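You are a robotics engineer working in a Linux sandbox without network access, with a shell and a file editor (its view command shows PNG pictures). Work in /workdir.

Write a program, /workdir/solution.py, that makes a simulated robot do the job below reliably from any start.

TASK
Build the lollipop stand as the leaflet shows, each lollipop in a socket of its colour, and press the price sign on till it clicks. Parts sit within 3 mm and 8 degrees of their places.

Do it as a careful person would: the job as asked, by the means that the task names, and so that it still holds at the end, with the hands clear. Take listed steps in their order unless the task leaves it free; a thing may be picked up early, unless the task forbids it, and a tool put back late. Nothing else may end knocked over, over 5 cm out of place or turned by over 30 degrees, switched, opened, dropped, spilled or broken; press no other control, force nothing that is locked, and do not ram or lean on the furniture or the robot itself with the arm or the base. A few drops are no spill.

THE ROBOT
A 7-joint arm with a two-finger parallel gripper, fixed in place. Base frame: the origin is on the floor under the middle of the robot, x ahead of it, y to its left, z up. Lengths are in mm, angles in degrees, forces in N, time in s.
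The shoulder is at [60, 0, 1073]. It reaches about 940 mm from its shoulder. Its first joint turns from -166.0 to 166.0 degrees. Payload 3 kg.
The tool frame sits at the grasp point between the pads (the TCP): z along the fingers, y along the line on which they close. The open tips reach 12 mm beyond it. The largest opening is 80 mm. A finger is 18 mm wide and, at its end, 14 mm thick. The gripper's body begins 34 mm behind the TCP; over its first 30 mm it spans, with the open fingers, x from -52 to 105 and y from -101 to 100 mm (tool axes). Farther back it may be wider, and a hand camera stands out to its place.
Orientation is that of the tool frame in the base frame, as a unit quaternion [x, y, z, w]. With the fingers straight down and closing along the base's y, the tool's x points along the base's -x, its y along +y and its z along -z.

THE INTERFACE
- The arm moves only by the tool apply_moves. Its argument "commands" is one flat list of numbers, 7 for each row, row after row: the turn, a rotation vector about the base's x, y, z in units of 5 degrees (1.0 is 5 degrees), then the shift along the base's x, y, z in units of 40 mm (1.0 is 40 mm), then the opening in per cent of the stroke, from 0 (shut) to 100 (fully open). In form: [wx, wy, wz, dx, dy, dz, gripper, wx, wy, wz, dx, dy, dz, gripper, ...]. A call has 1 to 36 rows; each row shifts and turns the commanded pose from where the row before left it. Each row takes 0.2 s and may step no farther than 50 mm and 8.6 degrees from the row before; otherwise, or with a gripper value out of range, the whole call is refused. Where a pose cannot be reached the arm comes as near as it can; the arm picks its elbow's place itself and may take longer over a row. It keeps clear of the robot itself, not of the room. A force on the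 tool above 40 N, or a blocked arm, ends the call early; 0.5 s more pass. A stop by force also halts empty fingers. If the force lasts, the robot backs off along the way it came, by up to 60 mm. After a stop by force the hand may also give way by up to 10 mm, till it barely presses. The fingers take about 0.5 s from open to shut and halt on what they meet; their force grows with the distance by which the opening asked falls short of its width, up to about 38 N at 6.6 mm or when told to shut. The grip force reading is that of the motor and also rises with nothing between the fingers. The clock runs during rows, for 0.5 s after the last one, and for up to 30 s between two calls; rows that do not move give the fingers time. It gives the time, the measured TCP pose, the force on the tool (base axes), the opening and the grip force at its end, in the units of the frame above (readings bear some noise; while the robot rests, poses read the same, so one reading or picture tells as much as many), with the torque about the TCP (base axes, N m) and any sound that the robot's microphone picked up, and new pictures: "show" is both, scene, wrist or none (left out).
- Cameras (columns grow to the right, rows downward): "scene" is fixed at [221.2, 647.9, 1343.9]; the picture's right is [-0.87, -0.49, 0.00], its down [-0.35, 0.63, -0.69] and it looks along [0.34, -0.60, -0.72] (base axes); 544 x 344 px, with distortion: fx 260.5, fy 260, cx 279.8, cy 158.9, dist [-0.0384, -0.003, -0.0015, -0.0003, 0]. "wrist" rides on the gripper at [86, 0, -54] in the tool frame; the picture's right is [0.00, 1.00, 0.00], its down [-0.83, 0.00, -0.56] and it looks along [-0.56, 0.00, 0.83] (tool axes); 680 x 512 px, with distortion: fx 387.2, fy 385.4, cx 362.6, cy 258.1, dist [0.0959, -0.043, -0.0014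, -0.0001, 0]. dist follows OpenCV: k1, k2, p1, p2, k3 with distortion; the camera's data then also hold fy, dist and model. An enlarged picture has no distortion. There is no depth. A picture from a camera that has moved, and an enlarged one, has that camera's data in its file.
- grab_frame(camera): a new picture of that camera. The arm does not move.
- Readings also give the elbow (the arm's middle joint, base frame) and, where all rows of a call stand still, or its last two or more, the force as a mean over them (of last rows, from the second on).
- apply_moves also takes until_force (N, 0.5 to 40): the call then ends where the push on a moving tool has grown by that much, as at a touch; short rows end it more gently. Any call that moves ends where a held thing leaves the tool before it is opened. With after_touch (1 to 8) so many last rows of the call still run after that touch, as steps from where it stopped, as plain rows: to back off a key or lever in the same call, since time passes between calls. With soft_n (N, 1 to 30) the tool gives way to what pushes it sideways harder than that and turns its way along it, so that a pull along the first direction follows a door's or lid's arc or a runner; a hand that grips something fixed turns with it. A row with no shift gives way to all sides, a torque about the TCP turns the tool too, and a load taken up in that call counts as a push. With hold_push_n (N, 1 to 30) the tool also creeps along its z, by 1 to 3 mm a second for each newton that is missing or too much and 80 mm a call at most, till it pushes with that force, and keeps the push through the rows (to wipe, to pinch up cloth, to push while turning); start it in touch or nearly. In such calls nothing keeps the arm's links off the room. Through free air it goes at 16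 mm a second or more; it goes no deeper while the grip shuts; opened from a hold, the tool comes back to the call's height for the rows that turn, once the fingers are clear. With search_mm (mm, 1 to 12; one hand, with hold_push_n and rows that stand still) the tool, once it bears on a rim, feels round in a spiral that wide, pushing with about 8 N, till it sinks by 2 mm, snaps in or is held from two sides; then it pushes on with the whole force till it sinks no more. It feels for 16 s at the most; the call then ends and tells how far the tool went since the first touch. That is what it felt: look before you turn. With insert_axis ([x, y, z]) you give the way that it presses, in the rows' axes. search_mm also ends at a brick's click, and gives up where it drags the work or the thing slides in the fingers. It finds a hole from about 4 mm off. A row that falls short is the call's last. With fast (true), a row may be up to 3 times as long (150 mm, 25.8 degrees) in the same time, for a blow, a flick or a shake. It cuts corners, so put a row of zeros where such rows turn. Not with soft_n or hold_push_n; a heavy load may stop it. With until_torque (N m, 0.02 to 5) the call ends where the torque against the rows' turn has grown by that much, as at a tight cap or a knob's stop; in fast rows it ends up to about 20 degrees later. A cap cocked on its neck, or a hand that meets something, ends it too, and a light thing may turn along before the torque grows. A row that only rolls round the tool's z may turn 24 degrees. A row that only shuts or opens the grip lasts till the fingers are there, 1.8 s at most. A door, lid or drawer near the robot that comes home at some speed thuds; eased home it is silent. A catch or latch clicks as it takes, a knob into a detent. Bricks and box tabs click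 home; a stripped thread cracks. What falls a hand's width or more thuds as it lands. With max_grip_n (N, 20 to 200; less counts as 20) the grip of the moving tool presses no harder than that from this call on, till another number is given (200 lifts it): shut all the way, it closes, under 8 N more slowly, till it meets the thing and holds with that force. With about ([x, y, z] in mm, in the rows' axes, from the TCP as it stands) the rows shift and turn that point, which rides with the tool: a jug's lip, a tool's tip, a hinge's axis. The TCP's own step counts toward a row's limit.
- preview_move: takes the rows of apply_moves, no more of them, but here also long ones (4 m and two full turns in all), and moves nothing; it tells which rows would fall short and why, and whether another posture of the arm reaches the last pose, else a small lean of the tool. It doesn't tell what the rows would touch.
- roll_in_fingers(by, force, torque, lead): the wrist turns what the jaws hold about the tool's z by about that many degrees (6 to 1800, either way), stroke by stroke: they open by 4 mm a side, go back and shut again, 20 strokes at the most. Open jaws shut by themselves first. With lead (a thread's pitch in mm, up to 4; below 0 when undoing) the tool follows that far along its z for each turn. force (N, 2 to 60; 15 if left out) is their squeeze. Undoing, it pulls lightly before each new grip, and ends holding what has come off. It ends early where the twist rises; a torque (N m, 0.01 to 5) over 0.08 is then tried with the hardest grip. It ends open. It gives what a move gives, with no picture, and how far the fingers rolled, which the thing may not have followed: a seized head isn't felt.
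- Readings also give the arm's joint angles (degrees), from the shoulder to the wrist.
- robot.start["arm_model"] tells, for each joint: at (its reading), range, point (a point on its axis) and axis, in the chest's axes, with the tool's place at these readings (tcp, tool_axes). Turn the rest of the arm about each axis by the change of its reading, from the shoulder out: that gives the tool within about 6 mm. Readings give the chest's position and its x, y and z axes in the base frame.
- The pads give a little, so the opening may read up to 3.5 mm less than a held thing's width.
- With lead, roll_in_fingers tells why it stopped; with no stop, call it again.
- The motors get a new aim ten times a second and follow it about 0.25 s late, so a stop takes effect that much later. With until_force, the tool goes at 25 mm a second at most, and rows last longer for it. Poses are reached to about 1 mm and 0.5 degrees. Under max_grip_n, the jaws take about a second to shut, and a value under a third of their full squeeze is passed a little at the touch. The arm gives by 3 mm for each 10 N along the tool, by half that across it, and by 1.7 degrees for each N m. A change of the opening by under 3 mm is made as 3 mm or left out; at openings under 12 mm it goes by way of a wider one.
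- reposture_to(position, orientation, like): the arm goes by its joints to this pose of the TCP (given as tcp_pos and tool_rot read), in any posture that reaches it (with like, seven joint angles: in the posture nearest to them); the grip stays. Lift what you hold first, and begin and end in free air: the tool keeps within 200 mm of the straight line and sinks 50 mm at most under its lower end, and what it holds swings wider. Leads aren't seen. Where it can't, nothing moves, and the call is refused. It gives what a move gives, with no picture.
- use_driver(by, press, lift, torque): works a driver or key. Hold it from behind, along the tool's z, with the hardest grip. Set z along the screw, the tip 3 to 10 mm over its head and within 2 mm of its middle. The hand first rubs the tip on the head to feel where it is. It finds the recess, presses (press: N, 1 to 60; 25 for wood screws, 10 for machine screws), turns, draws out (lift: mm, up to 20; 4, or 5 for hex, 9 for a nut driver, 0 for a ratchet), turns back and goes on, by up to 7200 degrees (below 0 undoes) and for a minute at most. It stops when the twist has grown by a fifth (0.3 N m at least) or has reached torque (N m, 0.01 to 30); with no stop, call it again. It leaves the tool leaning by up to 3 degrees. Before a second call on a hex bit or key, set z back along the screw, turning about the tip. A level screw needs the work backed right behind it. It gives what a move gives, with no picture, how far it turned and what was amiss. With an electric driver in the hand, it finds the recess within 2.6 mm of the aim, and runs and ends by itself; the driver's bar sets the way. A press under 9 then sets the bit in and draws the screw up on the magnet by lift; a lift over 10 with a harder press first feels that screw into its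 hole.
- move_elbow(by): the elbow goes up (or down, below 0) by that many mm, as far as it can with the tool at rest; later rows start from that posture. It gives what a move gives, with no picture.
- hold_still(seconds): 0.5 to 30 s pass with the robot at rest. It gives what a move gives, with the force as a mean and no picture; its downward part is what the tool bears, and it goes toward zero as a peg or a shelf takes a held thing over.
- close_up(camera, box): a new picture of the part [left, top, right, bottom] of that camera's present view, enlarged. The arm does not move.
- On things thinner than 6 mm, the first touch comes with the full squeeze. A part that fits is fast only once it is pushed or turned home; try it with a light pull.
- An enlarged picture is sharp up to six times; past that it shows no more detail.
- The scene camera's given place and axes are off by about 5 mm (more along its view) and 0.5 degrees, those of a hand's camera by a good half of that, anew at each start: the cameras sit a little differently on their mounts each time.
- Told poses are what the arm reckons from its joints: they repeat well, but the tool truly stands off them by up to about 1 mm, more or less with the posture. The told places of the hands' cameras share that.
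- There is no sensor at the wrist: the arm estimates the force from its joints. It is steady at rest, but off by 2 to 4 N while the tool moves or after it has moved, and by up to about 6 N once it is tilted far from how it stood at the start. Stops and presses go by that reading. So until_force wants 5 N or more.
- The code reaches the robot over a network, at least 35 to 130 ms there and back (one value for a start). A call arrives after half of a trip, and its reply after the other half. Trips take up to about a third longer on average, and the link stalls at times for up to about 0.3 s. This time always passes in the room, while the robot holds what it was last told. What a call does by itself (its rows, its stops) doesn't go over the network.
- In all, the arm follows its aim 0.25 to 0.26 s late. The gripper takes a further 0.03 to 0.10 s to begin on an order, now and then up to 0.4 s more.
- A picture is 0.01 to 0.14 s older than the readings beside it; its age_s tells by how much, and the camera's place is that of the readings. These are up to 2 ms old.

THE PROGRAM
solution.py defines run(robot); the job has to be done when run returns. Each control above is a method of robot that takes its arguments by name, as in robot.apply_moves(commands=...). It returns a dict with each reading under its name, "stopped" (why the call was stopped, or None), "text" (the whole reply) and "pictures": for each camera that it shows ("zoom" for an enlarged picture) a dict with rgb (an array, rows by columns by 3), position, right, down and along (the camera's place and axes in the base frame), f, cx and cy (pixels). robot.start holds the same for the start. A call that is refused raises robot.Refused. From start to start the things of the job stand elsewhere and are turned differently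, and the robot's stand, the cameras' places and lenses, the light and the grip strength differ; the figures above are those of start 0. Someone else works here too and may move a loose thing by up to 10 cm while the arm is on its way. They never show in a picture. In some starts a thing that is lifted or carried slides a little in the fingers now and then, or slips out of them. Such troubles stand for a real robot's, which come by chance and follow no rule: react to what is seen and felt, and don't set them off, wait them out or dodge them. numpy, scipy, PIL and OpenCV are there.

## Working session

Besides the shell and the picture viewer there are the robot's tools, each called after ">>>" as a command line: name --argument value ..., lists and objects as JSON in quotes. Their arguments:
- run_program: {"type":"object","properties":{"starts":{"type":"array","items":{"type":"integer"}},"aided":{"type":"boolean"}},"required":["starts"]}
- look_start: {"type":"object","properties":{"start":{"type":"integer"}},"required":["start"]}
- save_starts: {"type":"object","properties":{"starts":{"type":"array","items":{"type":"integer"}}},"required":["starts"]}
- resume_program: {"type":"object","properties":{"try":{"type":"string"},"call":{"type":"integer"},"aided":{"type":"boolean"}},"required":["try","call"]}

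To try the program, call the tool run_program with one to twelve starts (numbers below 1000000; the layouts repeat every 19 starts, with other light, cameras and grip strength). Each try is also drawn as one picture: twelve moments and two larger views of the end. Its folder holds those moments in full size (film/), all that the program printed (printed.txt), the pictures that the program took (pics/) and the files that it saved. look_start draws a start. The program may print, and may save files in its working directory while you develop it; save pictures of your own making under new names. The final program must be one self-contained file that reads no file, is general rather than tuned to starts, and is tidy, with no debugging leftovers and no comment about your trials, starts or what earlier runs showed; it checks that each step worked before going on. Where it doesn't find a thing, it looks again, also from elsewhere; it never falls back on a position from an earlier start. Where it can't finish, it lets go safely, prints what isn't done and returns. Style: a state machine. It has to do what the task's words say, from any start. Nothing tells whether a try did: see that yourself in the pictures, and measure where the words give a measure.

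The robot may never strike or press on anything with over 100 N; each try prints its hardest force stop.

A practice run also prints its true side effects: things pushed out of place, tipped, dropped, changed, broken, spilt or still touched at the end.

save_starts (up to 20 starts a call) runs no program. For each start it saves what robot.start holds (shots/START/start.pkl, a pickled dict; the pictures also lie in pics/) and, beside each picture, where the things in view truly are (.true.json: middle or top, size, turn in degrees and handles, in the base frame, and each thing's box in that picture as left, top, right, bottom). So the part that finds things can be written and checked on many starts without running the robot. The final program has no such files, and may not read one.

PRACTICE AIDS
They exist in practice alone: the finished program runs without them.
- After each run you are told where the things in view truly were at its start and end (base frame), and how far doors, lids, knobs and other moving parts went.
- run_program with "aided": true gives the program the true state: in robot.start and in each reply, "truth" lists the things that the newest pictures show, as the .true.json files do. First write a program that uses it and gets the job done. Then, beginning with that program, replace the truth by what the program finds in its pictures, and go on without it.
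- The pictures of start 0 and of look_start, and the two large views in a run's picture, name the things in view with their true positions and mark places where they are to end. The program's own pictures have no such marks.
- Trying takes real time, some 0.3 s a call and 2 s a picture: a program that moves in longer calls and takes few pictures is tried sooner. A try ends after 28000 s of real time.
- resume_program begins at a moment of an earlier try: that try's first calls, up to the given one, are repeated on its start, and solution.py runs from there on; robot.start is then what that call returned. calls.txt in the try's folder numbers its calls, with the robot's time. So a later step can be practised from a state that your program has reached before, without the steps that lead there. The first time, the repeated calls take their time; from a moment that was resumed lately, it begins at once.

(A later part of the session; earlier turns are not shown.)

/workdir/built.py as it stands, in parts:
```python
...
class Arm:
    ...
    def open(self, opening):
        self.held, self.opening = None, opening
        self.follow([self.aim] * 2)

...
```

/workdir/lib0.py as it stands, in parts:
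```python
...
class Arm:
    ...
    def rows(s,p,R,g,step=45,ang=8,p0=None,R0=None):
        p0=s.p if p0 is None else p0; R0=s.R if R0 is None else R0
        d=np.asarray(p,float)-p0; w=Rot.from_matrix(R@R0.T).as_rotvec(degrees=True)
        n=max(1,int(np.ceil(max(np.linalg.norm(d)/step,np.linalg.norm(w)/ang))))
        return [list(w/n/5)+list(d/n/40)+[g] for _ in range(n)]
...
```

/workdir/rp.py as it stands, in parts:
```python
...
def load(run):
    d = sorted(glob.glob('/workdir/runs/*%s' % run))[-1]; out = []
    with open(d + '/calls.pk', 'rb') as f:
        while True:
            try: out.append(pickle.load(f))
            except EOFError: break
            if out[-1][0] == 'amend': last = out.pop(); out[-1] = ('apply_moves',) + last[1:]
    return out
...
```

```bash
cd /workdir && cat build.sh && ./build.sh && cp built.py solution.py && wc -l solution.py && awk 'length>100' solution.py | wc -l && grep -n "open(\|imwrite\|pickle\|truth\|debug" solution.py; grep -n "print(" solution.py; python -c "import solution"
```

```text
#!/bin/sh
cd /workdir && cat src/[0-9]*.py > built.py && cat built.py debug.py > solution.py
2067 solution.py
0
1576:    def open(self, opening):
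1582:        self.open(max(self.opening, min(self.width + 12, FULL_OPENING)))
1585:        self.open(0)
1824:        arm.open(0)
1840:        self.arm.open(FULL_OPENING)
2049:        arm.open(thing.kind.opening)
1650:            print(f"Setback in {state.name}: {setback}")
1654:            print(f"Can't go on: {impasse}")
2059:            print(f"Not done: {count} x {name} is still to be mounted.")
2061:            print("Not done: the price sign is still to be pressed on.")
2063:            print("The stand is built, and its sign has clicked.")
```

>>> run_program --starts '[77,78,79,80,81,82,83,84,85,86,87,89]'

```text
start 77: the program ran to its end; ended at 595 s after 407 calls; force stops 0; side effects: none; picture: runs/031_start77/film.png
truly, at the start (base frame, mm): lollipop stand foot middle [679.0, 372.0, 843.0], turned -73.0 degrees; large socket wheel middle [851.0, 195.0, 757.0], turned 143.0 degrees; square spacer middle [403.0, 261.0, 762.0], turned -40.0 degrees; small socket wheel middle [795.0, 19.0, 757.0], turned -2.0 degrees; strawberry lollipop middle [483.0, 440.0, 790.0], turned 153.0 degrees; apple lollipop middle [474.0, 313.0, 790.0], turned 153.0 degrees; strawberry lollipop middle [463.0, 515.0, 790.0], turned 153.0 degrees; apple lollipop middle [456.0, 388.0, 790.0], turned 153.0 degrees; strawberry lollipop middle [383.0, 361.0, 790.0], turned 153.0 degrees; apple lollipop middle [554.0, 468.0, 790.0], turned 153.0 degrees; strawberry lollipop middle [502.0, 367.0, 790.0], turned 153.0 degrees; apple lollipop middle [436.0, 466.0, 790.0], turned 153.0 degrees; mango lollipop middle [427.0, 337.0, 790.0], turned 153.0 degrees; mango lollipop middle [509.0, 491.0, 790.0], turned 153.0 degrees; mango lollipop middle [410.0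, 412.0, 790.0], turned 153.0 degrees; mango lollipop middle [529.0, 416.0, 790.0], turned 153.0 degrees
truly, at the end (base frame, mm): lollipop stand foot middle [637.0, 349.0, 843.0], turned -72.0 degrees; large socket wheel middle [637.0, 349.0, 779.0], turned -162.0 degrees; small socket wheel middle [637.0, 350.0, 859.0], turned 18.0 degrees; strawberry lollipop middle [660.0, 280.0, 811.0], turned 110.0 degrees; apple lollipop middle [668.0, 414.0, 811.0], turned -115.0 degrees; strawberry lollipop middle [570.0, 327.0, 811.0], turned 94.0 degrees; apple lollipop middle [699.0, 317.0, 811.0], turned -112.0 degrees; strawberry lollipop middle [705.0, 373.0, 811.0], turned 113.0 degrees; apple lollipop middle [605.0, 284.0, 811.0], turned 61.0 degrees; strawberry lollipop middle [616.0, 420.0, 811.0], turned 141.0 degrees; apple lollipop middle [574.0, 384.0, 811.0], turned 93.0 degrees; mango lollipop middle [674.0, 363.0, 891.0], turned 123.0 degrees; mango lollipop middle [600.0, 337.0, 891.0], turned 77.0 degrees; mango lollipop middle [626.0, 388.0, 891.0], turned -147.0 degrees; mango lollipop middle [649.0, 315.0, 891.0], turned -117.0 degrees; price sign middle [637.0, 349.0, 968.0], turned -162.0 degrees
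The stand is built, and its sign has clicked.

start 78: the program ran to its end; ended at 542 s after 396 calls; force stops 0; side effects: none; picture: runs/031_start78/film.png
truly, at the start (base frame, mm): lollipop stand foot middle [630.0, 333.0, 843.0], turned -5.0 degrees; large socket wheel middle [841.0, 165.0, 757.0], turned -130.0 degrees; square spacer middle [718.0, 243.0, 762.0], turned 177.0 degrees; small socket wheel middle [725.0, -27.0, 757.0], turned 129.0 degrees; strawberry lollipop middle [522.0, 514.0, 790.0], turned 139.0 degrees; apple lollipop middle [484.0, 393.0, 790.0], turned 139.0 degrees; strawberry lollipop middle [521.0, 592.0, 790.0], turned 139.0 degrees; apple lollipop middle [484.0, 470.0, 790.0], turned 139.0 degrees; strawberry lollipop middle [407.0, 461.0, 790.0], turned 139.0 degrees; apple lollipop middle [598.0, 524.0, 790.0], turned 139.0 degrees; strawberry lollipop middle [524.0, 438.0, 790.0], turned 139.0 degrees; apple lollipop middle [483.0, 550.0, 790.0], turned 139.0 degrees; mango lollipop middle [444.0, 427.0, 790.0], turned 139.0 degrees; mango lollipop middle [560.0, 557.0, 790.0], turned 139.0 degrees; mango lollipop middle [445.0, 504.0, 790.0], turned 139.0 degrees; mango lollipop middle [562.0, 480.0, 790.0], turned 139.0 degrees
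truly, at the end (base frame, mm): lollipop stand foot middle [630.0, 333.0, 843.0], turned -5.0 degrees; large socket wheel middle [630.0, 333.0, 779.0], turned -95.0 degrees; small socket wheel middle [631.0, 333.0, 859.0], turned 175.0 degrees; strawberry lollipop middle [622.0, 263.0, 811.0], turned 88.0 degrees; apple lollipop middle [687.0, 380.0, 811.0], turned -133.0 degrees; strawberry lollipop middle [560.0, 341.0, 811.0], turned 11.0 degrees; apple lollipop middle [678.0, 279.0, 811.0], turned 133.0 degrees; strawberry lollipop middle [704.0, 328.0, 811.0], turned 180.0 degrees; apple lollipop middle [575.0, 288.0, 811.0], turned 117.0 degrees; strawberry lollipop middle [636.0, 407.0, 811.0], turned -89.0 degrees; apple lollipop middle [586.0, 388.0, 811.0], turned -135.0 degrees; mango lollipop middle [670.0, 331.0, 891.0], turned 91.0 degrees; mango lollipop middle [594.0, 336.0, 891.0], turned 60.0 degrees; mango lollipop middle [635.0, 373.0, 891.0], turned -180.0 degrees; mango lollipop middle [629.0, 295.0, 891.0], turned 149.0 degrees; price sign middle [630.0, 333.0, 968.0], turned 176.0 degrees
The stand is built, and its sign has clicked.

start 79: the program ran to its end; ended at 613 s after 422 calls; force stops 0; side effects: none; picture: runs/031_start79/film.png
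truly, at the start (base frame, mm): lollipop stand foot middle [630.0, 313.0, 843.0], turned 53.0 degrees; large socket wheel middle [709.0, 132.0, 757.0], turned 51.0 degrees; square spacer middle [504.0, 284.0, 762.0], turned 129.0 degrees; small socket wheel middle [770.0, -72.0, 757.0], turned 15.0 degrees; strawberry lollipop middle [497.0, 443.0, 790.0], turned 138.0 degrees; apple lollipop middle [455.0, 323.0, 790.0], turned 138.0 degrees; strawberry lollipop middle [498.0, 521.0, 790.0], turned 138.0 degrees; apple lollipop middle [458.0, 400.0, 790.0], turned 138.0 degrees; strawberry lollipop middle [380.0, 393.0, 790.0], turned 138.0 degrees; apple lollipop middle [573.0, 451.0, 790.0], turned 138.0 degrees; strawberry lollipop middle [497.0, 367.0, 790.0], turned 138.0 degrees; apple lollipop middle [459.0, 480.0, 790.0], turned 138.0 degrees; mango lollipop middle [417.0, 358.0, 790.0], turned 138.0 degrees; mango lollipop middle [536.0, 486.0, 790.0], turned 138.0 degrees; mango lollipop middle [420.0, 436.0, 790.0], turned 138.0 degrees; mango lollipop middle [536.0, 408.0, 790.0], turned 138.0 degrees
truly, at the end (base frame, mm): lollipop stand foot middle [631.0, 313.0, 843.0], turned 53.0 degrees; large socket wheel middle [630.0, 313.0, 779.0], turned 53.0 degrees; square spacer middle [631.0, 313.0, 819.0], turned -127.0 degrees; small socket wheel middle [631.0, 313.0, 859.0], turned 143.0 degrees; strawberry lollipop middle [574.0, 356.0, 811.0], turned 53.0 degrees; apple lollipop middle [704.0, 322.0, 811.0], turned -157.0 degrees; strawberry lollipop middle [589.0, 256.0, 811.0], turned 38.0 degrees; strawberry lollipop middle [674.0, 372.0, 811.0], turned 147.0 degrees; apple lollipop middle [557.0, 303.0, 811.0], turned 83.0 degrees;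 strawberry lollipop middle [690.0, 269.0, 811.0], turned -123.0 degrees; apple lollipop middle [642.0, 243.0, 811.0], turned 100.0 degrees; mango lollipop middle [609.0, 283.0, 891.0], turned 113.0 degrees; mango lollipop middle [663.0, 291.0, 891.0], turned 176.0 degrees; mango lollipop middle [602.0, 337.0, 891.0], turned 158.0 degrees; price sign middle [631.0, 313.0, 968.0], turned 145.0 degrees; leaflet middle [854.0, 436.0, 873.0], turned -42.0 degrees
Setback in PICK: the price sign slipped out of the fingers
The stand is built, and its sign has clicked.

start 80: the program ran to its end; ended at 588 s after 392 calls; force stops 0; side effects: none; picture: runs/031_start80/film.png
truly, at the start (base frame, mm): lollipop stand foot middle [441.0, 345.0, 843.0], turned 58.0 degrees; large socket wheel middle [617.0, 460.0, 757.0], turned 84.0 degrees; square spacer middle [322.0, 400.0, 762.0], turned 70.0 degrees; small socket wheel middle [724.0, 251.0, 757.0], turned 10.0 degrees; strawberry lollipop middle [267.0, 680.0, 790.0], turned 146.0 degrees; apple lollipop middle [243.0, 554.0, 790.0], turned 146.0 degrees; strawberry lollipop middle [256.0, 756.0, 790.0], turned 146.0 degrees; apple lollipop middle [234.0, 631.0, 790.0], turned 146.0 degrees; strawberry lollipop middle [159.0, 612.0, 790.0], turned 146.0 degrees; strawberry lollipop middle [277.0, 604.0, 790.0], turned 146.0 degrees; apple lollipop middle [223.0, 710.0, 790.0], turned 146.0 degrees; mango lollipop middle [200.0, 583.0, 790.0], turned 146.0 degrees; mango lollipop middle [299.0, 727.0, 790.0], turned 146.0 degrees; mango lollipop middle [191.0, 660.0, 790.0], turned 146.0 degrees; mango lollipop middle [310.0, 650.0, 790.0], turned 146.0 degrees; price sign middle [437.0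, 588.0, 752.0], turned -160.0 degrees
truly, at the end (base frame, mm): lollipop stand foot middle [441.0, 345.0, 843.0], turned 58.0 degrees; large socket wheel middle [441.0, 345.0, 779.0], turned 59.0 degrees; small socket wheel middle [441.0, 345.0, 859.0], turned 148.0 degrees; strawberry lollipop middle [381.0, 383.0, 811.0], turned 53.0 degrees; apple lollipop middle [512.0, 363.0, 811.0], turned -174.0 degrees; strawberry lollipop middle [402.0, 282.0, 811.0], turned 154.0 degrees; strawberry lollipop middle [480.0, 406.0, 811.0], turned 143.0 degrees; apple lollipop middle [371.0, 330.0, 811.0], turned 97.0 degrees; strawberry lollipop middle [504.0, 308.0, 811.0], turned 163.0 degrees; apple lollipop middle [460.0, 274.0, 811.0], turned 119.0 degrees; mango lollipop middle [463.0, 376.0, 891.0], turned 131.0 degrees; mango lollipop middle [422.0, 315.0, 891.0], turned 97.0 degrees; mango lollipop middle [475.0, 323.0, 891.0], turned 161.0 degrees; mango lollipop middle [407.0, 365.0, 891.0], turned 52.0 degrees; price sign middle [441.0, 345.0, 968.0], turned -122.0 degrees
Setback in CARRY: the spacer slipped out of the fingers
The stand is built, and its sign has clicked.

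start 81: the program ran to its end; ended at 558 s after 409 calls; force stops 0; side effects: none; picture: runs/031_start81/film.png
truly, at the start (base frame, mm): lollipop stand foot middle [727.0, 307.0, 843.0], turned 122.0 degrees; large socket wheel middle [902.0, 83.0, 757.0], turned -57.0 degrees; square spacer middle [721.0, 24.0, 762.0], turned 41.0 degrees; small socket wheel middle [842.0, -113.0, 757.0], turned 167.0 degrees; strawberry lollipop middle [567.0, 395.0, 790.0], turned 141.0 degrees; apple lollipop middle [533.0, 272.0, 790.0], turned 141.0 degrees; strawberry lollipop middle [563.0, 472.0, 790.0], turned 141.0 degrees; apple lollipop middle [531.0, 349.0, 790.0], turned 141.0 degrees; strawberry lollipop middle [454.0, 337.0, 790.0], turned 141.0 degrees; apple lollipop middle [642.0, 407.0, 790.0], turned 141.0 degrees; strawberry lollipop middle [571.0, 319.0, 790.0], turned 141.0 degrees; apple lollipop middle [527.0, 429.0, 790.0], turned 141.0 degrees; mango lollipop middle [492.0, 305.0, 790.0], turned 141.0 degrees; mango lollipop middle [604.0, 440.0, 790.0], turned 141.0 degrees; mango lollipop middle [490.0, 382.0, 790.0], turned 141.0 degrees; mango lollipop middle [608.0, 362.0, 790.0], turned 141.0 degrees
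truly, at the end (base frame, mm): lollipop stand foot middle [685.0, 264.0, 843.0], turned 122.0 degrees; large socket wheel middle [685.0, 264.0, 779.0], turned 32.0 degrees; square spacer middle [685.0, 264.0, 819.0], turned 32.0 degrees; small socket wheel middle [685.0, 264.0, 859.0], turned -58.0 degrees; strawberry lollipop middle [648.0, 325.0, 811.0], turned 38.0 degrees; apple lollipop middle [756.0, 250.0, 811.0], turned 152.0 degrees; strawberry lollipop middle [625.0, 224.0, 811.0], turned 53.0 degrees; apple lollipop middle [703.0, 334.0, 811.0], turned -94.0 degrees; strawberry lollipop middle [745.0, 302.0, 811.0], turned 107.0 degrees; apple lollipop middle [615.0, 282.0, 811.0], turned -116.0 degrees; strawberry lollipop middle [724.0, 202.0, 811.0], turned -160.0 degrees; apple lollipop middle [671.0, 193.0, 811.0], turned 93.0 degrees; mango lollipop middle [719.0, 284.0, 891.0], turned 159.0 degrees; mango lollipop middle [666.0, 295.0, 891.0], turned 19.0 degrees; mango lollipop middle [707.0, 232.0, 891.0], turned -169.0 degrees; mango lollipop middle [652.0, 242.0, 891.0], turned -144.0 degrees
The stand is built, and its sign has clicked.

start 82: the program ran to its end; ended at 593 s after 431 calls; force stops 0; side effects: none; picture: runs/031_start82/film.png
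truly, at the start (base frame, mm): lollipop stand foot middle [357.0, 641.0, 843.0], turned 85.0 degrees; large socket wheel middle [591.0, 697.0, 757.0], turned -30.0 degrees; square spacer middle [339.0, 782.0, 762.0], turned 156.0 degrees; small socket wheel middle [757.0, 522.0, 757.0], turned 171.0 degrees; strawberry lollipop middle [194.0, 668.0, 790.0], turned 179.0 degrees; apple lollipop middle [243.0, 550.0, 790.0], turned 179.0 degrees; strawberry lollipop middle [143.0, 726.0, 790.0], turned 179.0 degrees; apple lollipop middle [193.0, 609.0, 790.0], turned 179.0 degrees; strawberry lollipop middle [141.0, 552.0, 790.0], turned 179.0 degrees; apple lollipop middle [245.0, 724.0, 790.0], turned 179.0 degrees; strawberry lollipop middle [244.0, 611.0, 790.0], turned 179.0 degrees; apple lollipop middle [141.0, 670.0, 790.0], turned 179.0 degrees; mango lollipop middle [191.0, 551.0, 790.0], turned 179.0 degrees; mango lollipop middle [195.0, 725.0, 790.0], turned 179.0 degrees; mango lollipop middle [141.0, 610.0, 790.0], turned 179.0 degrees; mango lollipop middle [246.0, 667.0, 790.0], turned 179.0 degrees
truly, at the end (base frame, mm): lollipop stand foot middle [385.0, 588.0, 843.0], turned 85.0 degrees; large socket wheel middle [385.0, 588.0, 779.0], turned 85.0 degrees; square spacer middle [385.0, 588.0, 819.0], turned -4.0 degrees; small socket wheel middle [385.0, 588.0, 859.0], turned -94.0 degrees; strawberry lollipop middle [315.0, 595.0, 811.0], turned -97.0 degrees; apple lollipop middle [440.0, 636.0, 811.0], turned 130.0 degrees; strawberry lollipop middle [380.0, 518.0, 811.0], turned 70.0 degrees; apple lollipop middle [338.0, 645.0, 811.0], turned -142.0 degrees; strawberry lollipop middle [392.0, 661.0, 811.0], turned 160.0 degrees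; apple lollipop middle [331.0, 543.0, 811.0], turned 112.0 degrees; strawberry lollipop middle [456.0, 584.0, 811.0], turned -96.0 degrees; apple lollipop middle [433.0, 533.0, 811.0], turned 129.0 degrees; mango lollipop middle [389.0, 628.0, 891.0], turned 161.0 degrees; mango lollipop middle [381.0, 551.0, 891.0], turned 158.0 degrees; mango lollipop middle [423.0, 587.0, 891.0], turned -109.0 degrees; mango lollipop middle [348.0, 593.0, 891.0], turned 100.0 degrees
The stand is built, and its sign has clicked.

start 83: the program ran to its end; ended at 542 s after 402 calls; force stops 0; side effects: none; picture: runs/031_start83/film.png
truly, at the start (base frame, mm): lollipop stand foot middle [393.0, 705.0, 843.0], turned 14.0 degrees; large socket wheel middle [593.0, 672.0, 757.0], turned -8.0 degrees; square spacer middle [500.0, 514.0, 762.0], turned 84.0 degrees; small socket wheel middle [721.0, 484.0, 757.0], turned 2.0 degrees; strawberry lollipop middle [147.0, 618.0, 790.0], turned -174.0 degrees; apple lollipop middle [209.0, 507.0, 790.0], turned -174.0 degrees; strawberry lollipop middle [90.0, 671.0, 790.0], turned -174.0 degrees; apple lollipop middle [153.0, 560.0, 790.0], turned -174.0 degrees; strawberry lollipop middle [107.0, 498.0, 790.0], turned -174.0 degrees; apple lollipop middle [192.0, 680.0, 790.0], turned -174.0 degrees; strawberry lollipop middle [204.0, 567.0, 790.0], turned -174.0 degrees; apple lollipop middle [95.0, 615.0, 790.0], turned -174.0 degrees; mango lollipop middle [157.0, 502.0, 790.0], turned -174.0 degrees; mango lollipop middle [142.0, 676.0, 790.0], turned -174.0 degrees; mango lollipop middle [101.0, 556.0, 790.0], turned -174.0 degrees; mango lollipop middle [199.0, 624.0, 790.0], turned -174.0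 degrees
truly, at the end (base frame, mm): lollipop stand foot middle [312.0, 625.0, 843.0], turned 14.0 degrees; large socket wheel middle [312.0, 625.0, 779.0], turned 104.0 degrees; small socket wheel middle [312.0, 625.0, 859.0], turned 104.0 degrees; strawberry lollipop middle [329.0, 555.0, 811.0], turned -161.0 degrees; apple lollipop middle [349.0, 689.0, 811.0], turned -111.0 degrees; strawberry lollipop middle [243.0, 609.0, 811.0], turned -159.0 degrees; apple lollipop middle [250.0, 663.0, 811.0], turned -23.0 degrees; strawberry lollipop middle [295.0, 696.0, 811.0], turned 180.0 degrees; apple lollipop middle [274.0, 562.0, 811.0], turned 124.0 degrees; strawberry lollipop middle [382.0, 644.0, 811.0], turned -67.0 degrees; mango lollipop middle [304.0, 662.0, 891.0], turned 169.0 degrees; mango lollipop middle [274.0, 615.0, 891.0], turned 110.0 degrees; mango lollipop middle [350.0, 635.0, 891.0], turned -129.0 degrees; mango lollipop middle [321.0, 587.0, 891.0], turned -70.0 degrees; price sign middle [312.0, 625.0, 968.0], turned -165.0 degrees; lollipop block middle [149.0, 590.0, 752.0], turned 6.0 degrees
Setback in PICK: the spacer or a neighbour isn't where it was
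The stand is built, and its sign has clicked.

start 84: the program ran to its end; ended at 600 s after 413 calls; force stops 0; side effects: none; picture: runs/031_start84/film.png
truly, at the start (base frame, mm): lollipop stand foot middle [652.0, 340.0, 843.0], turned -98.0 degrees; large socket wheel middle [910.0, 161.0, 757.0], turned -107.0 degrees; square spacer middle [552.0, 197.0, 762.0], turned 118.0 degrees; small socket wheel middle [751.0, 5.0, 757.0], turned -124.0 degrees; strawberry lollipop middle [473.0, 444.0, 790.0], turned 148.0 degrees; apple lollipop middle [453.0, 318.0, 790.0], turned 148.0 degrees; strawberry lollipop middle [460.0, 520.0, 790.0], turned 148.0 degrees; apple lollipop middle [442.0, 394.0, 790.0], turned 148.0 degrees; strawberry lollipop middle [367.0, 373.0, 790.0], turned 148.0 degrees; apple lollipop middle [546.0, 465.0, 790.0], turned 148.0 degrees; strawberry lollipop middle [486.0, 369.0, 790.0], turned 148.0 degrees; apple lollipop middle [429.0, 473.0, 790.0], turned 148.0 degrees; mango lollipop middle [409.0, 345.0, 790.0], turned 148.0 degrees; mango lollipop middle [504.0, 492.0, 790.0], turned 148.0 degrees; mango lollipop middle [398.0, 422.0, 790.0], turned 148.0 degrees; mango lollipop middle [517.0, 416.0, 790.0], turned 148.0 degrees
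truly, at the end (base frame, mm): lollipop stand foot middle [624.0, 371.0, 843.0], turned -97.0 degrees; large socket wheel middle [624.0, 371.0, 779.0], turned -7.0 degrees; square spacer middle [624.0, 370.0, 819.0], turned 173.0 degrees; small socket wheel middle [624.0, 371.0, 859.0], turned -98.0 degrees; strawberry lollipop middle [617.0, 299.0, 811.0], turned 78.0 degrees; apple lollipop middle [682.0, 416.0, 811.0], turned 124.0 degrees; strawberry lollipop middle [553.0, 380.0, 811.0], turned 36.0 degrees; apple lollipop middle [670.0, 314.0, 811.0], turned 124.0 degrees; strawberry lollipop middle [697.0, 363.0, 811.0], turned 170.0 degrees; apple lollipop middle [565.0, 326.0, 811.0], turned 107.0 degrees; strawberry lollipop middle [635.0, 442.0, 811.0], turned -100.0 degrees; apple lollipop middle [581.0, 426.0, 811.0], turned -129.0 degrees; mango lollipop middle [662.0, 368.0, 891.0], turned 97.0 degrees; mango lollipop middle [588.0, 377.0, 891.0], turned 43.0 degrees; mango lollipop middle [629.0, 411.0, 891.0], turned 127.0 degrees; mango lollipop middle [621.0, 335.0, 891.0], turned -100.0 degrees
The stand is built, and its sign has clicked.

start 85: the program ran to its end; ended at 575 s after 399 calls; force stops 0; side effects: none; picture: runs/031_start85/film.png
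truly, at the start (base frame, mm): lollipop stand foot middle [619.0, 128.0, 843.0], turned 145.0 degrees; large socket wheel middle [889.0, -15.0, 757.0], turned -134.0 degrees; square spacer middle [744.0, 32.0, 762.0], turned -117.0 degrees; small socket wheel middle [799.0, -173.0, 757.0], turned 170.0 degrees; strawberry lollipop middle [538.0, 317.0, 790.0], turned 131.0 degrees; apple lollipop middle [483.0, 201.0, 790.0], turned 131.0 degrees; strawberry lollipop middle [547.0, 394.0, 790.0], turned 131.0 degrees; apple lollipop middle [494.0, 278.0, 790.0], turned 131.0 degrees; strawberry lollipop middle [416.0, 279.0, 790.0], turned 131.0 degrees; apple lollipop middle [614.0, 316.0, 790.0], turned 131.0 degrees; strawberry lollipop middle [529.0, 241.0, 790.0], turned 131.0 degrees; apple lollipop middle [504.0, 358.0, 790.0], turned 131.0 degrees; mango lollipop middle [449.0, 241.0, 790.0], turned 131.0 degrees; mango lollipop middle [581.0, 355.0, 790.0], turned 131.0 degrees; mango lollipop middle [460.0, 318.0, 790.0], turned 131.0 degrees; mango lollipop middle [572.0, 278.0, 790.0], turned 131.0 degrees
truly, at the end (base frame, mm): lollipop stand foot middle [619.0, 128.0, 843.0], turned 145.0 degrees; large socket wheel middle [619.0, 129.0, 779.0], turned -35.0 degrees; small socket wheel middle [619.0, 128.0, 859.0], turned -37.0 degrees; strawberry lollipop middle [562.0, 170.0, 811.0], turned 49.0 degrees; apple lollipop middle [690.0, 143.0, 811.0], turned 85.0 degrees; strawberry lollipop middle [579.0, 71.0, 811.0], turned 48.0 degrees; apple lollipop middle [609.0, 200.0, 811.0], turned -179.0 degrees; strawberry lollipop middle [662.0, 188.0, 811.0], turned 137.0 degrees; apple lollipop middle [546.0, 116.0, 811.0], turned 77.0 degrees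; strawberry lollipop middle [679.0, 87.0, 811.0], turned 139.0 degrees; apple lollipop middle [633.0, 58.0, 811.0], turned 94.0 degrees; mango lollipop middle [644.0, 160.0, 891.0], turned 98.0 degrees; mango lollipop middle [596.0, 96.0, 891.0], turned 128.0 degrees; mango lollipop middle [648.0, 105.0, 891.0], turned -142.0 degrees; mango lollipop middle [588.0, 150.0, 891.0], turned 174.0 degrees; price sign middle [619.0, 128.0, 968.0], turned -125.0 degrees
The stand is built, and its sign has clicked.

start 86: the program ran to its end; ended at 562 s after 402 calls; force stops 0; side effects: none; picture: runs/031_start86/film.png
truly, at the start (base frame, mm): lollipop stand foot middle [591.0, 446.0, 843.0], turned 130.0 degrees; large socket wheel middle [845.0, 368.0, 757.0], turned 79.0 degrees; square spacer middle [839.0, 203.0, 762.0], turned 155.0 degrees; small socket wheel middle [722.0, 223.0, 757.0], turned 77.0 degrees; strawberry lollipop middle [383.0, 487.0, 790.0], turned 179.0 degrees; apple lollipop middle [431.0, 369.0, 790.0], turned 179.0 degrees; strawberry lollipop middle [332.0, 546.0, 790.0], turned 179.0 degrees; apple lollipop middle [382.0, 429.0, 790.0], turned 179.0 degrees; strawberry lollipop middle [329.0, 372.0, 790.0], turned 179.0 degrees; apple lollipop middle [435.0, 543.0, 790.0], turned 179.0 degrees; strawberry lollipop middle [433.0, 430.0, 790.0], turned 179.0 degrees; apple lollipop middle [330.0, 490.0, 790.0], turned 179.0 degrees; mango lollipop middle [379.0, 370.0, 790.0], turned 179.0 degrees; mango lollipop middle [384.0, 545.0, 790.0], turned 179.0 degrees; mango lollipop middle [330.0, 430.0, 790.0], turned 179.0 degrees; mango lollipop middle [435.0, 486.0, 790.0], turned 179.0 degrees
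truly, at the end (base frame, mm): lollipop stand foot middle [591.0, 446.0, 843.0], turned 130.0 degrees; large socket wheel middle [591.0, 446.0, 779.0], turned 130.0 degrees; square spacer middle [591.0, 446.0, 819.0], turned -141.0 degrees; small socket wheel middle [591.0, 446.0, 859.0], turned 130.0 degrees; strawberry lollipop middle [536.0, 400.0, 811.0], turned 97.0 degrees; apple lollipop middle [599.0, 519.0, 811.0], turned -50.0 degrees; strawberry lollipop middle [646.0, 494.0, 811.0], turned 129.0 degrees; apple lollipop middle [663.0, 441.0, 811.0], turned -98.0 degrees; strawberry lollipop middle [546.0, 502.0, 811.0], turned -142.0 degrees; apple lollipop middle [586.0, 375.0, 811.0], turned 81.0 degrees; strawberry lollipop middle [638.0, 392.0, 811.0], turned -173.0 degrees; apple lollipop middle [520.0, 454.0, 811.0], turned -170.0 degrees; mango lollipop middle [622.0, 470.0, 891.0], turned 155.0 degrees; mango lollipop middle [563.0, 421.0, 891.0], turned 127.0 degrees; mango lollipop middle [617.0, 417.0, 891.0], turned -144.0 degrees; mango lollipop middle [569.0, 474.0, 891.0], turned -37.0 degrees
The stand is built, and its sign has clicked.

start 87: the program ran to its end; ended at 560 s after 392 calls; force stops 0; side effects: none; picture: runs/031_start87/film.png
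truly, at the start (base frame, mm): lollipop stand foot middle [379.0, 516.0, 843.0], turned -141.0 degrees; large socket wheel middle [637.0, 570.0, 757.0], turned 34.0 degrees; square spacer middle [499.0, 396.0, 762.0], turned 137.0 degrees; small socket wheel middle [639.0, 341.0, 757.0], turned -48.0 degrees; strawberry lollipop middle [176.0, 639.0, 790.0], turned 170.0 degrees; apple lollipop middle [206.0, 514.0, 790.0], turned 170.0 degrees; strawberry lollipop middle [135.0, 704.0, 790.0], turned 170.0 degrees; apple lollipop middle [166.0, 581.0, 790.0], turned 170.0 degrees; strawberry lollipop middle [105.0, 533.0, 790.0], turned 170.0 degrees; apple lollipop middle [236.0, 686.0, 790.0], turned 170.0 degrees; strawberry lollipop middle [217.0, 574.0, 790.0], turned 170.0 degrees; apple lollipop middle [124.0, 649.0, 790.0], turned 170.0 degrees; mango lollipop middle [154.0, 523.0, 790.0], turned 170.0 degrees; mango lollipop middle [186.0, 695.0, 790.0], turned 170.0 degrees; mango lollipop middle [115.0, 590.0, 790.0], turned 170.0 degrees; mango lollipop middle [228.0, 629.0, 790.0], turned 170.0 degrees
truly, at the end (base frame, mm): lollipop stand foot middle [379.0, 516.0, 843.0], turned -141.0 degrees; large socket wheel middle [379.0, 516.0, 779.0], turned -140.0 degrees; small socket wheel middle [379.0, 516.0, 859.0], turned -52.0 degrees; strawberry lollipop middle [424.0, 462.0, 811.0], turned 135.0 degrees; apple lollipop middle [385.0, 589.0, 811.0], turned -86.0 degrees; strawberry lollipop middle [323.0, 468.0, 811.0], turned 105.0 degrees; apple lollipop middle [452.0, 511.0, 811.0], turned -90.0 degrees; strawberry lollipop middle [434.0, 564.0, 811.0], turned 138.0 degrees; apple lollipop middle [374.0, 444.0, 811.0], turned 179.0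 degrees; strawberry lollipop middle [333.0, 573.0, 811.0], turned -121.0 degrees; apple lollipop middle [307.0, 524.0, 811.0], turned -73.0 degrees; mango lollipop middle [409.0, 541.0, 891.0], turned 134.0 degrees; mango lollipop middle [350.0, 493.0, 891.0], turned 102.0 degrees; mango lollipop middle [356.0, 548.0, 891.0], turned -155.0 degrees; mango lollipop middle [403.0, 487.0, 891.0], turned -169.0 degrees; price sign middle [379.0, 516.0, 968.0], turned -140.0 degrees
Setback in PICK: the large wheel slipped out of the fingers
The stand is built, and its sign has clicked.

start 89: the program ran to its end; ended at 641 s after 442 calls; force stops 0; side effects: none; picture: runs/031_start89/film.png
truly, at the start (base frame, mm): lollipop stand foot middle [619.0, 548.0, 843.0], turned -111.0 degrees; large socket wheel middle [825.0, 449.0, 757.0], turned 16.0 degrees; square spacer middle [708.0, 285.0, 762.0], turned -44.0 degrees; small socket wheel middle [831.0, 244.0, 757.0], turned -86.0 degrees; strawberry lollipop middle [418.0, 505.0, 790.0], turned 174.0 degrees; apple lollipop middle [456.0, 383.0, 790.0], turned 174.0 degrees; strawberry lollipop middle [373.0, 568.0, 790.0], turned 174.0 degrees; apple lollipop middle [412.0, 447.0, 790.0], turned 174.0 degrees; strawberry lollipop middle [354.0, 395.0, 790.0], turned 174.0 degrees; apple lollipop middle [475.0, 556.0, 790.0], turned 174.0 degrees; strawberry lollipop middle [463.0, 443.0, 790.0], turned 174.0 degrees; apple lollipop middle [366.0, 512.0, 790.0], turned 174.0 degrees; mango lollipop middle [404.0, 389.0, 790.0], turned 174.0 degrees; mango lollipop middle [425.0, 562.0, 790.0], turned 174.0 degrees; mango lollipop middle [360.0, 453.0, 790.0], turned 174.0 degrees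; mango lollipop middle [470.0, 499.0, 790.0], turned 174.0 degrees
truly, at the end (base frame, mm): lollipop stand foot middle [588.0, 515.0, 843.0], turned 39.0 degrees; large socket wheel middle [588.0, 515.0, 779.0], turned -141.0 degrees; small socket wheel middle [588.0, 515.0, 859.0], turned 40.0 degrees; strawberry lollipop middle [645.0, 559.0, 811.0], turned -155.0 degrees; apple lollipop middle [597.0, 586.0, 811.0], turned 9.0 degrees; strawberry lollipop middle [530.0, 469.0, 811.0], turned 106.0 degrees; apple lollipop middle [659.0, 508.0, 811.0], turned 103.0 degrees; strawberry lollipop middle [544.0, 570.0, 811.0], turned -66.0 degrees; apple lollipop middle [518.0, 523.0, 811.0], turned 0.0 degrees; strawberry lollipop middle [635.0, 458.0, 811.0], turned -36.0 degrees; apple lollipop middle [582.0, 443.0, 811.0], turned -81.0 degrees; mango lollipop middle [565.0, 545.0, 891.0], turned 78.0 degrees; mango lollipop middle [560.0, 492.0, 891.0], turned -166.0 degrees; mango lollipop middle [618.0, 541.0, 891.0], turned 139.0 degrees; mango lollipop middle [614.0, 487.0, 891.0], turned -103.0 degrees; price sign middle [588.0, 515.0, 968.0], turned -142.0 degrees
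Setback in PLACE: the hand fell short of its aim (None)
The stand is built, and its sign has clicked.
```

View /workdir/runs/031_start79/film.png

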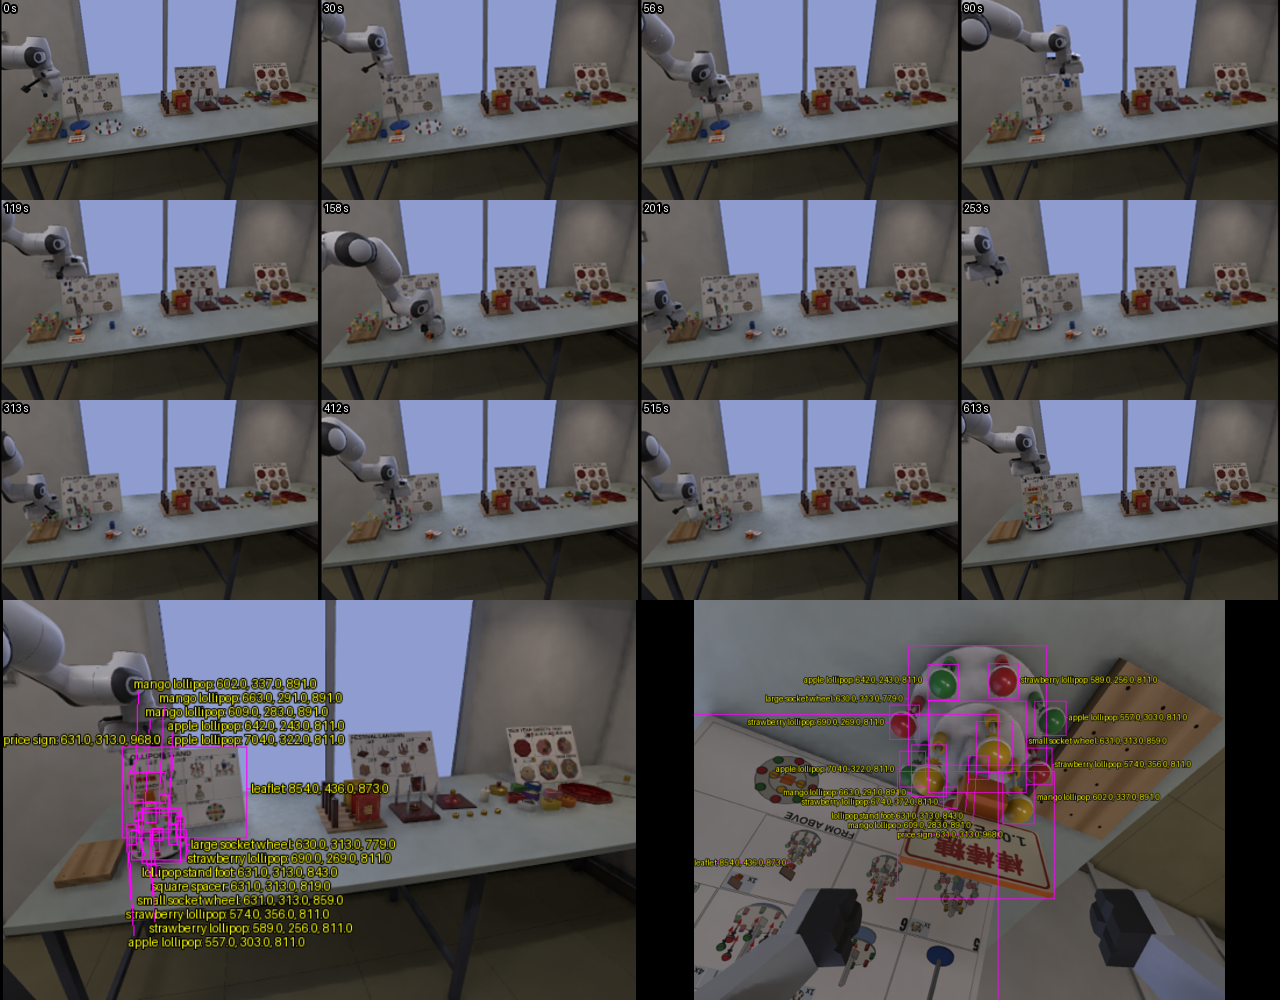

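```bash
cd /workdir && ls runs/031_start79 runs/031_start79/film && ls runs/031_start79/pics | tail -12
```

```text
runs/031_start79:
calls.txt
film
film.png
pics
printed.txt
solution.py

runs/031_start79/film:
00_0s.png
01_30s.png
02_56s.png
03_90s.png
04_119s.png
05_158s.png
06_201s.png
07_253s.png
08_313s.png
09_412s.png
10_515s.png
11_613s.png
436_wrist.json
436_wrist.png
444_wrist.json
444_wrist.png
446_wrist.json
446_wrist.png
455_wrist.json
455_wrist.png
465_wrist.json
465_wrist.png
467_wrist.json
467_wrist.png
```

```bash
cd /workdir && cat > tmp/last.py <<'E'
import sys,glob,cv2,numpy as np
run=sys.argv[1]; n=int(sys.argv[2]); rows=[]
for s in sys.argv[3:]:
    fs=sorted(glob.glob(f'runs/{run}_start{s}/pics/*_wrist.png'))[-n:]
    ims=[]
    for f in fs:
        im=cv2.resize(cv2.imread(f),(340,256),interpolation=cv2.INTER_AREA)
        cv2.putText(im,f'{s} {f.split("/")[-1][:3]}',(4,16),0,0.5,(0,255,255),1)
        ims.append(im)
    rows.append(np.hstack(ims))
cv2.imwrite('tmp/v.png',np.vstack(rows))
E
python tmp/last.py 031 6 79 80 83 81; for s in 77 78 79 80 81 82 83 84 85 86 87 89; do echo -n "$s: "; grep -o -i "snap\|thud\|crack" runs/031_start$s/calls.txt | sort | uniq -c | tr '\n' ' '; echo; done; tail -5 runs/031_start81/calls.txt | cut -c1-300
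```

```text
77: 
78: 
79: 
80: 
81: 
82: 
83: 
84: 
85: 
86: 
87: 
89: 
405 550.3 s apply_moves
406 554.5 s reposture_to
407 554.6 s grab_frame
408 558.0 s reposture_to
409 558.1 s grab_frame
```

View /workdir/tmp/v.png

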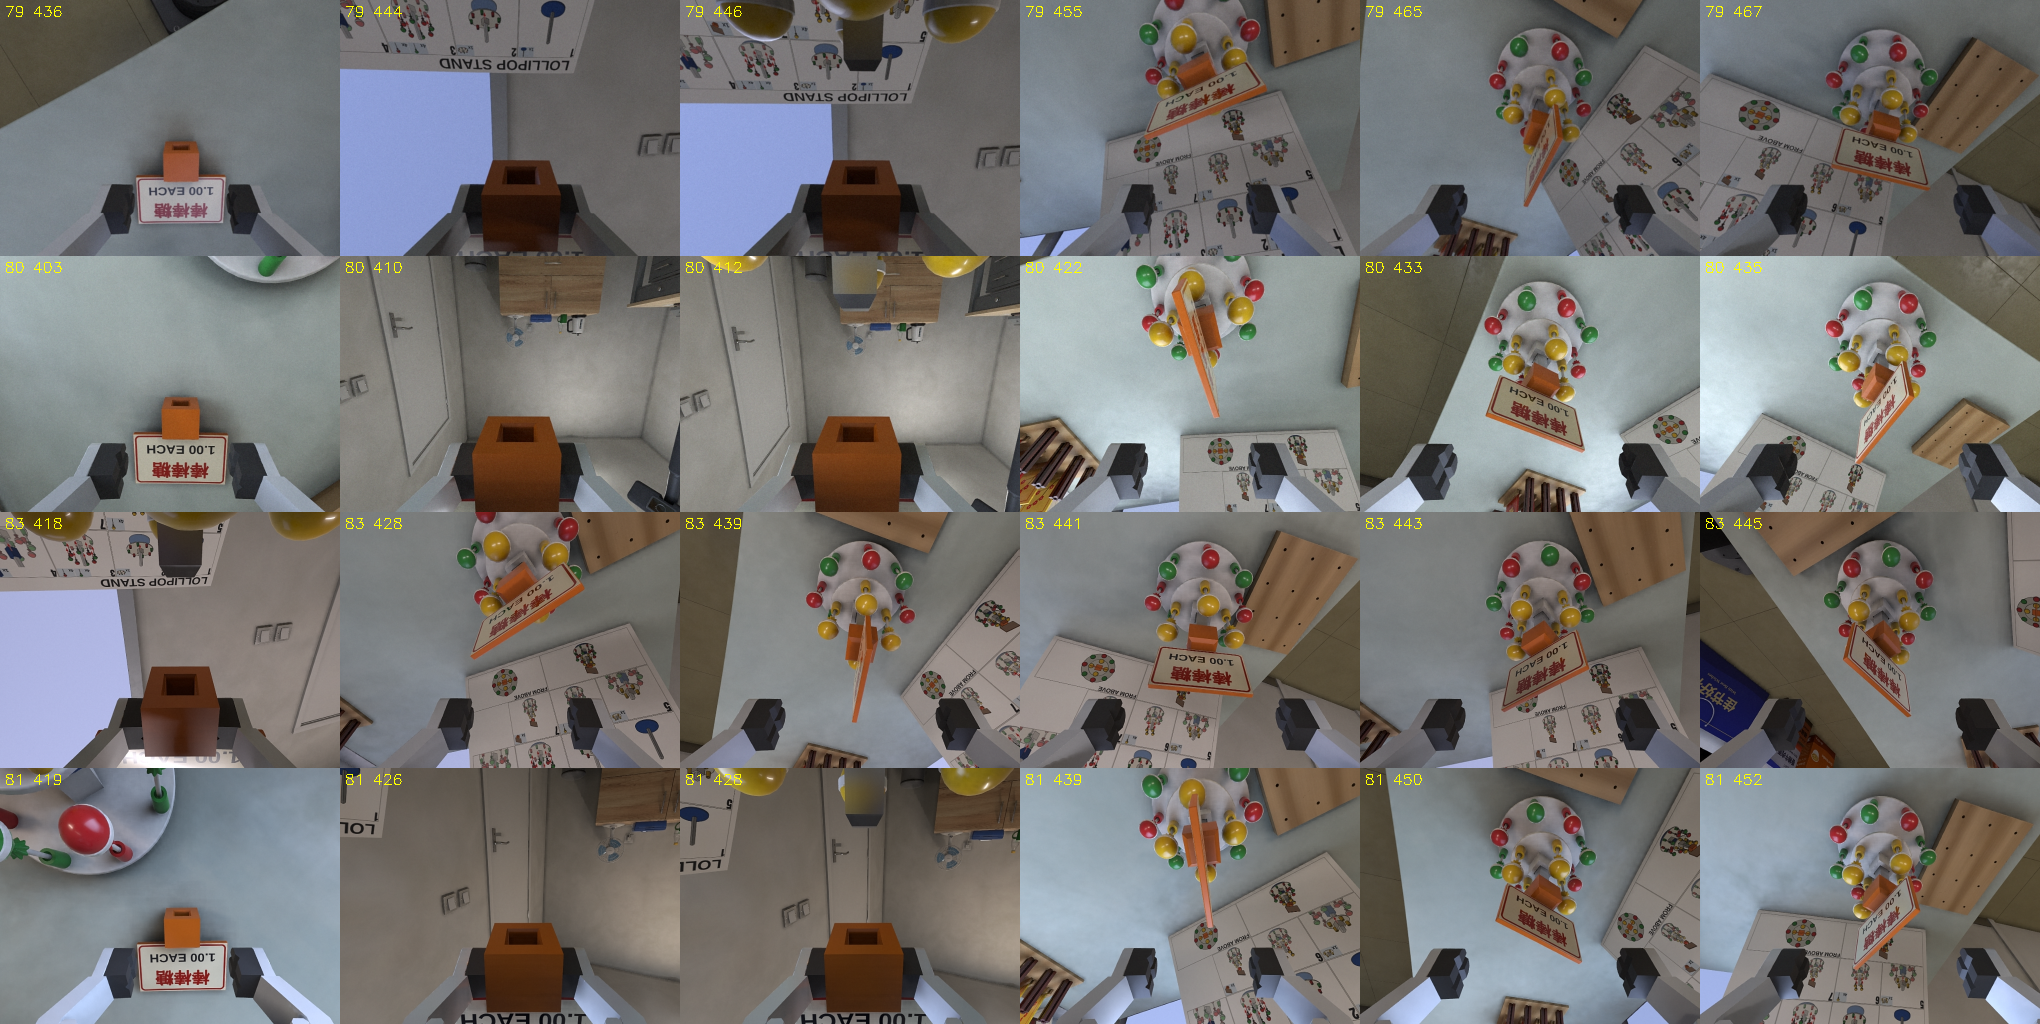

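```bash
cd /workdir && python tmp/last.py 031 4 82 84 86 && cp tmp/v.png tmp/v2.png && cat > tmp/hid.py <<'E'
import sys,glob,cv2,json,numpy as np
# pictures in which a given point is best seen from above, late in the run
cases={79:[(631,313),(620,386,850),(654,344,930)],80:[(441,345),(423,417,850)],83:[(312,625),(375,588,850)]}
rows=[]
for s,c in cases.items():
    fs=sorted(glob.glob(f'runs/031_start{s}/pics/*_wrist.json'))
    cand=[]
    for f in fs[len(fs)*55//100:]:
        j=json.load(open(f))
        p=np.array(j['position']);R=np.array([j['right'],j['down'],j['along']])
        q=R@(np.array([*c[0],840])-p)
        if q[2]<120: continue
        fo=j.get('f',j.get('fx'))
        u=j['cx']+fo*q[0]/q[2]; v=j['cy']+fo*q[1]/q[2]
        if 150<u<530 and 100<v<400: cand.append((f,u,v,j,p,R,fo))
    pick=[cand[int(i)] for i in np.linspace(0,len(cand)-4,5)]
    ims=[]
    for f,u,v,j,p,R,fo in pick:
        im=cv2.imread(f[:-4]+'png')
        for pt in c[1:]:
            q=R@(np.array(pt)-p); cv2.circle(im,(int(j['cx']+fo*q[0]/q[2]),int(j['cy']+fo*q[1]/q[2])),int(fo*20/q[2]),(255,0,255),2)
        im=cv2.resize(im,(408,307),interpolation=cv2.INTER_AREA)
        cv2.putText(im,f'{s} {f.split("/")[-1][:3]}',(4,16),0,0.5,(0,255,255),1); ims.append(im)
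    rows.append(np.hstack(ims))
cv2.imwrite('tmp/v.png',np.vstack(rows))
E
python tmp/hid.py
```

```text
(no output)
```

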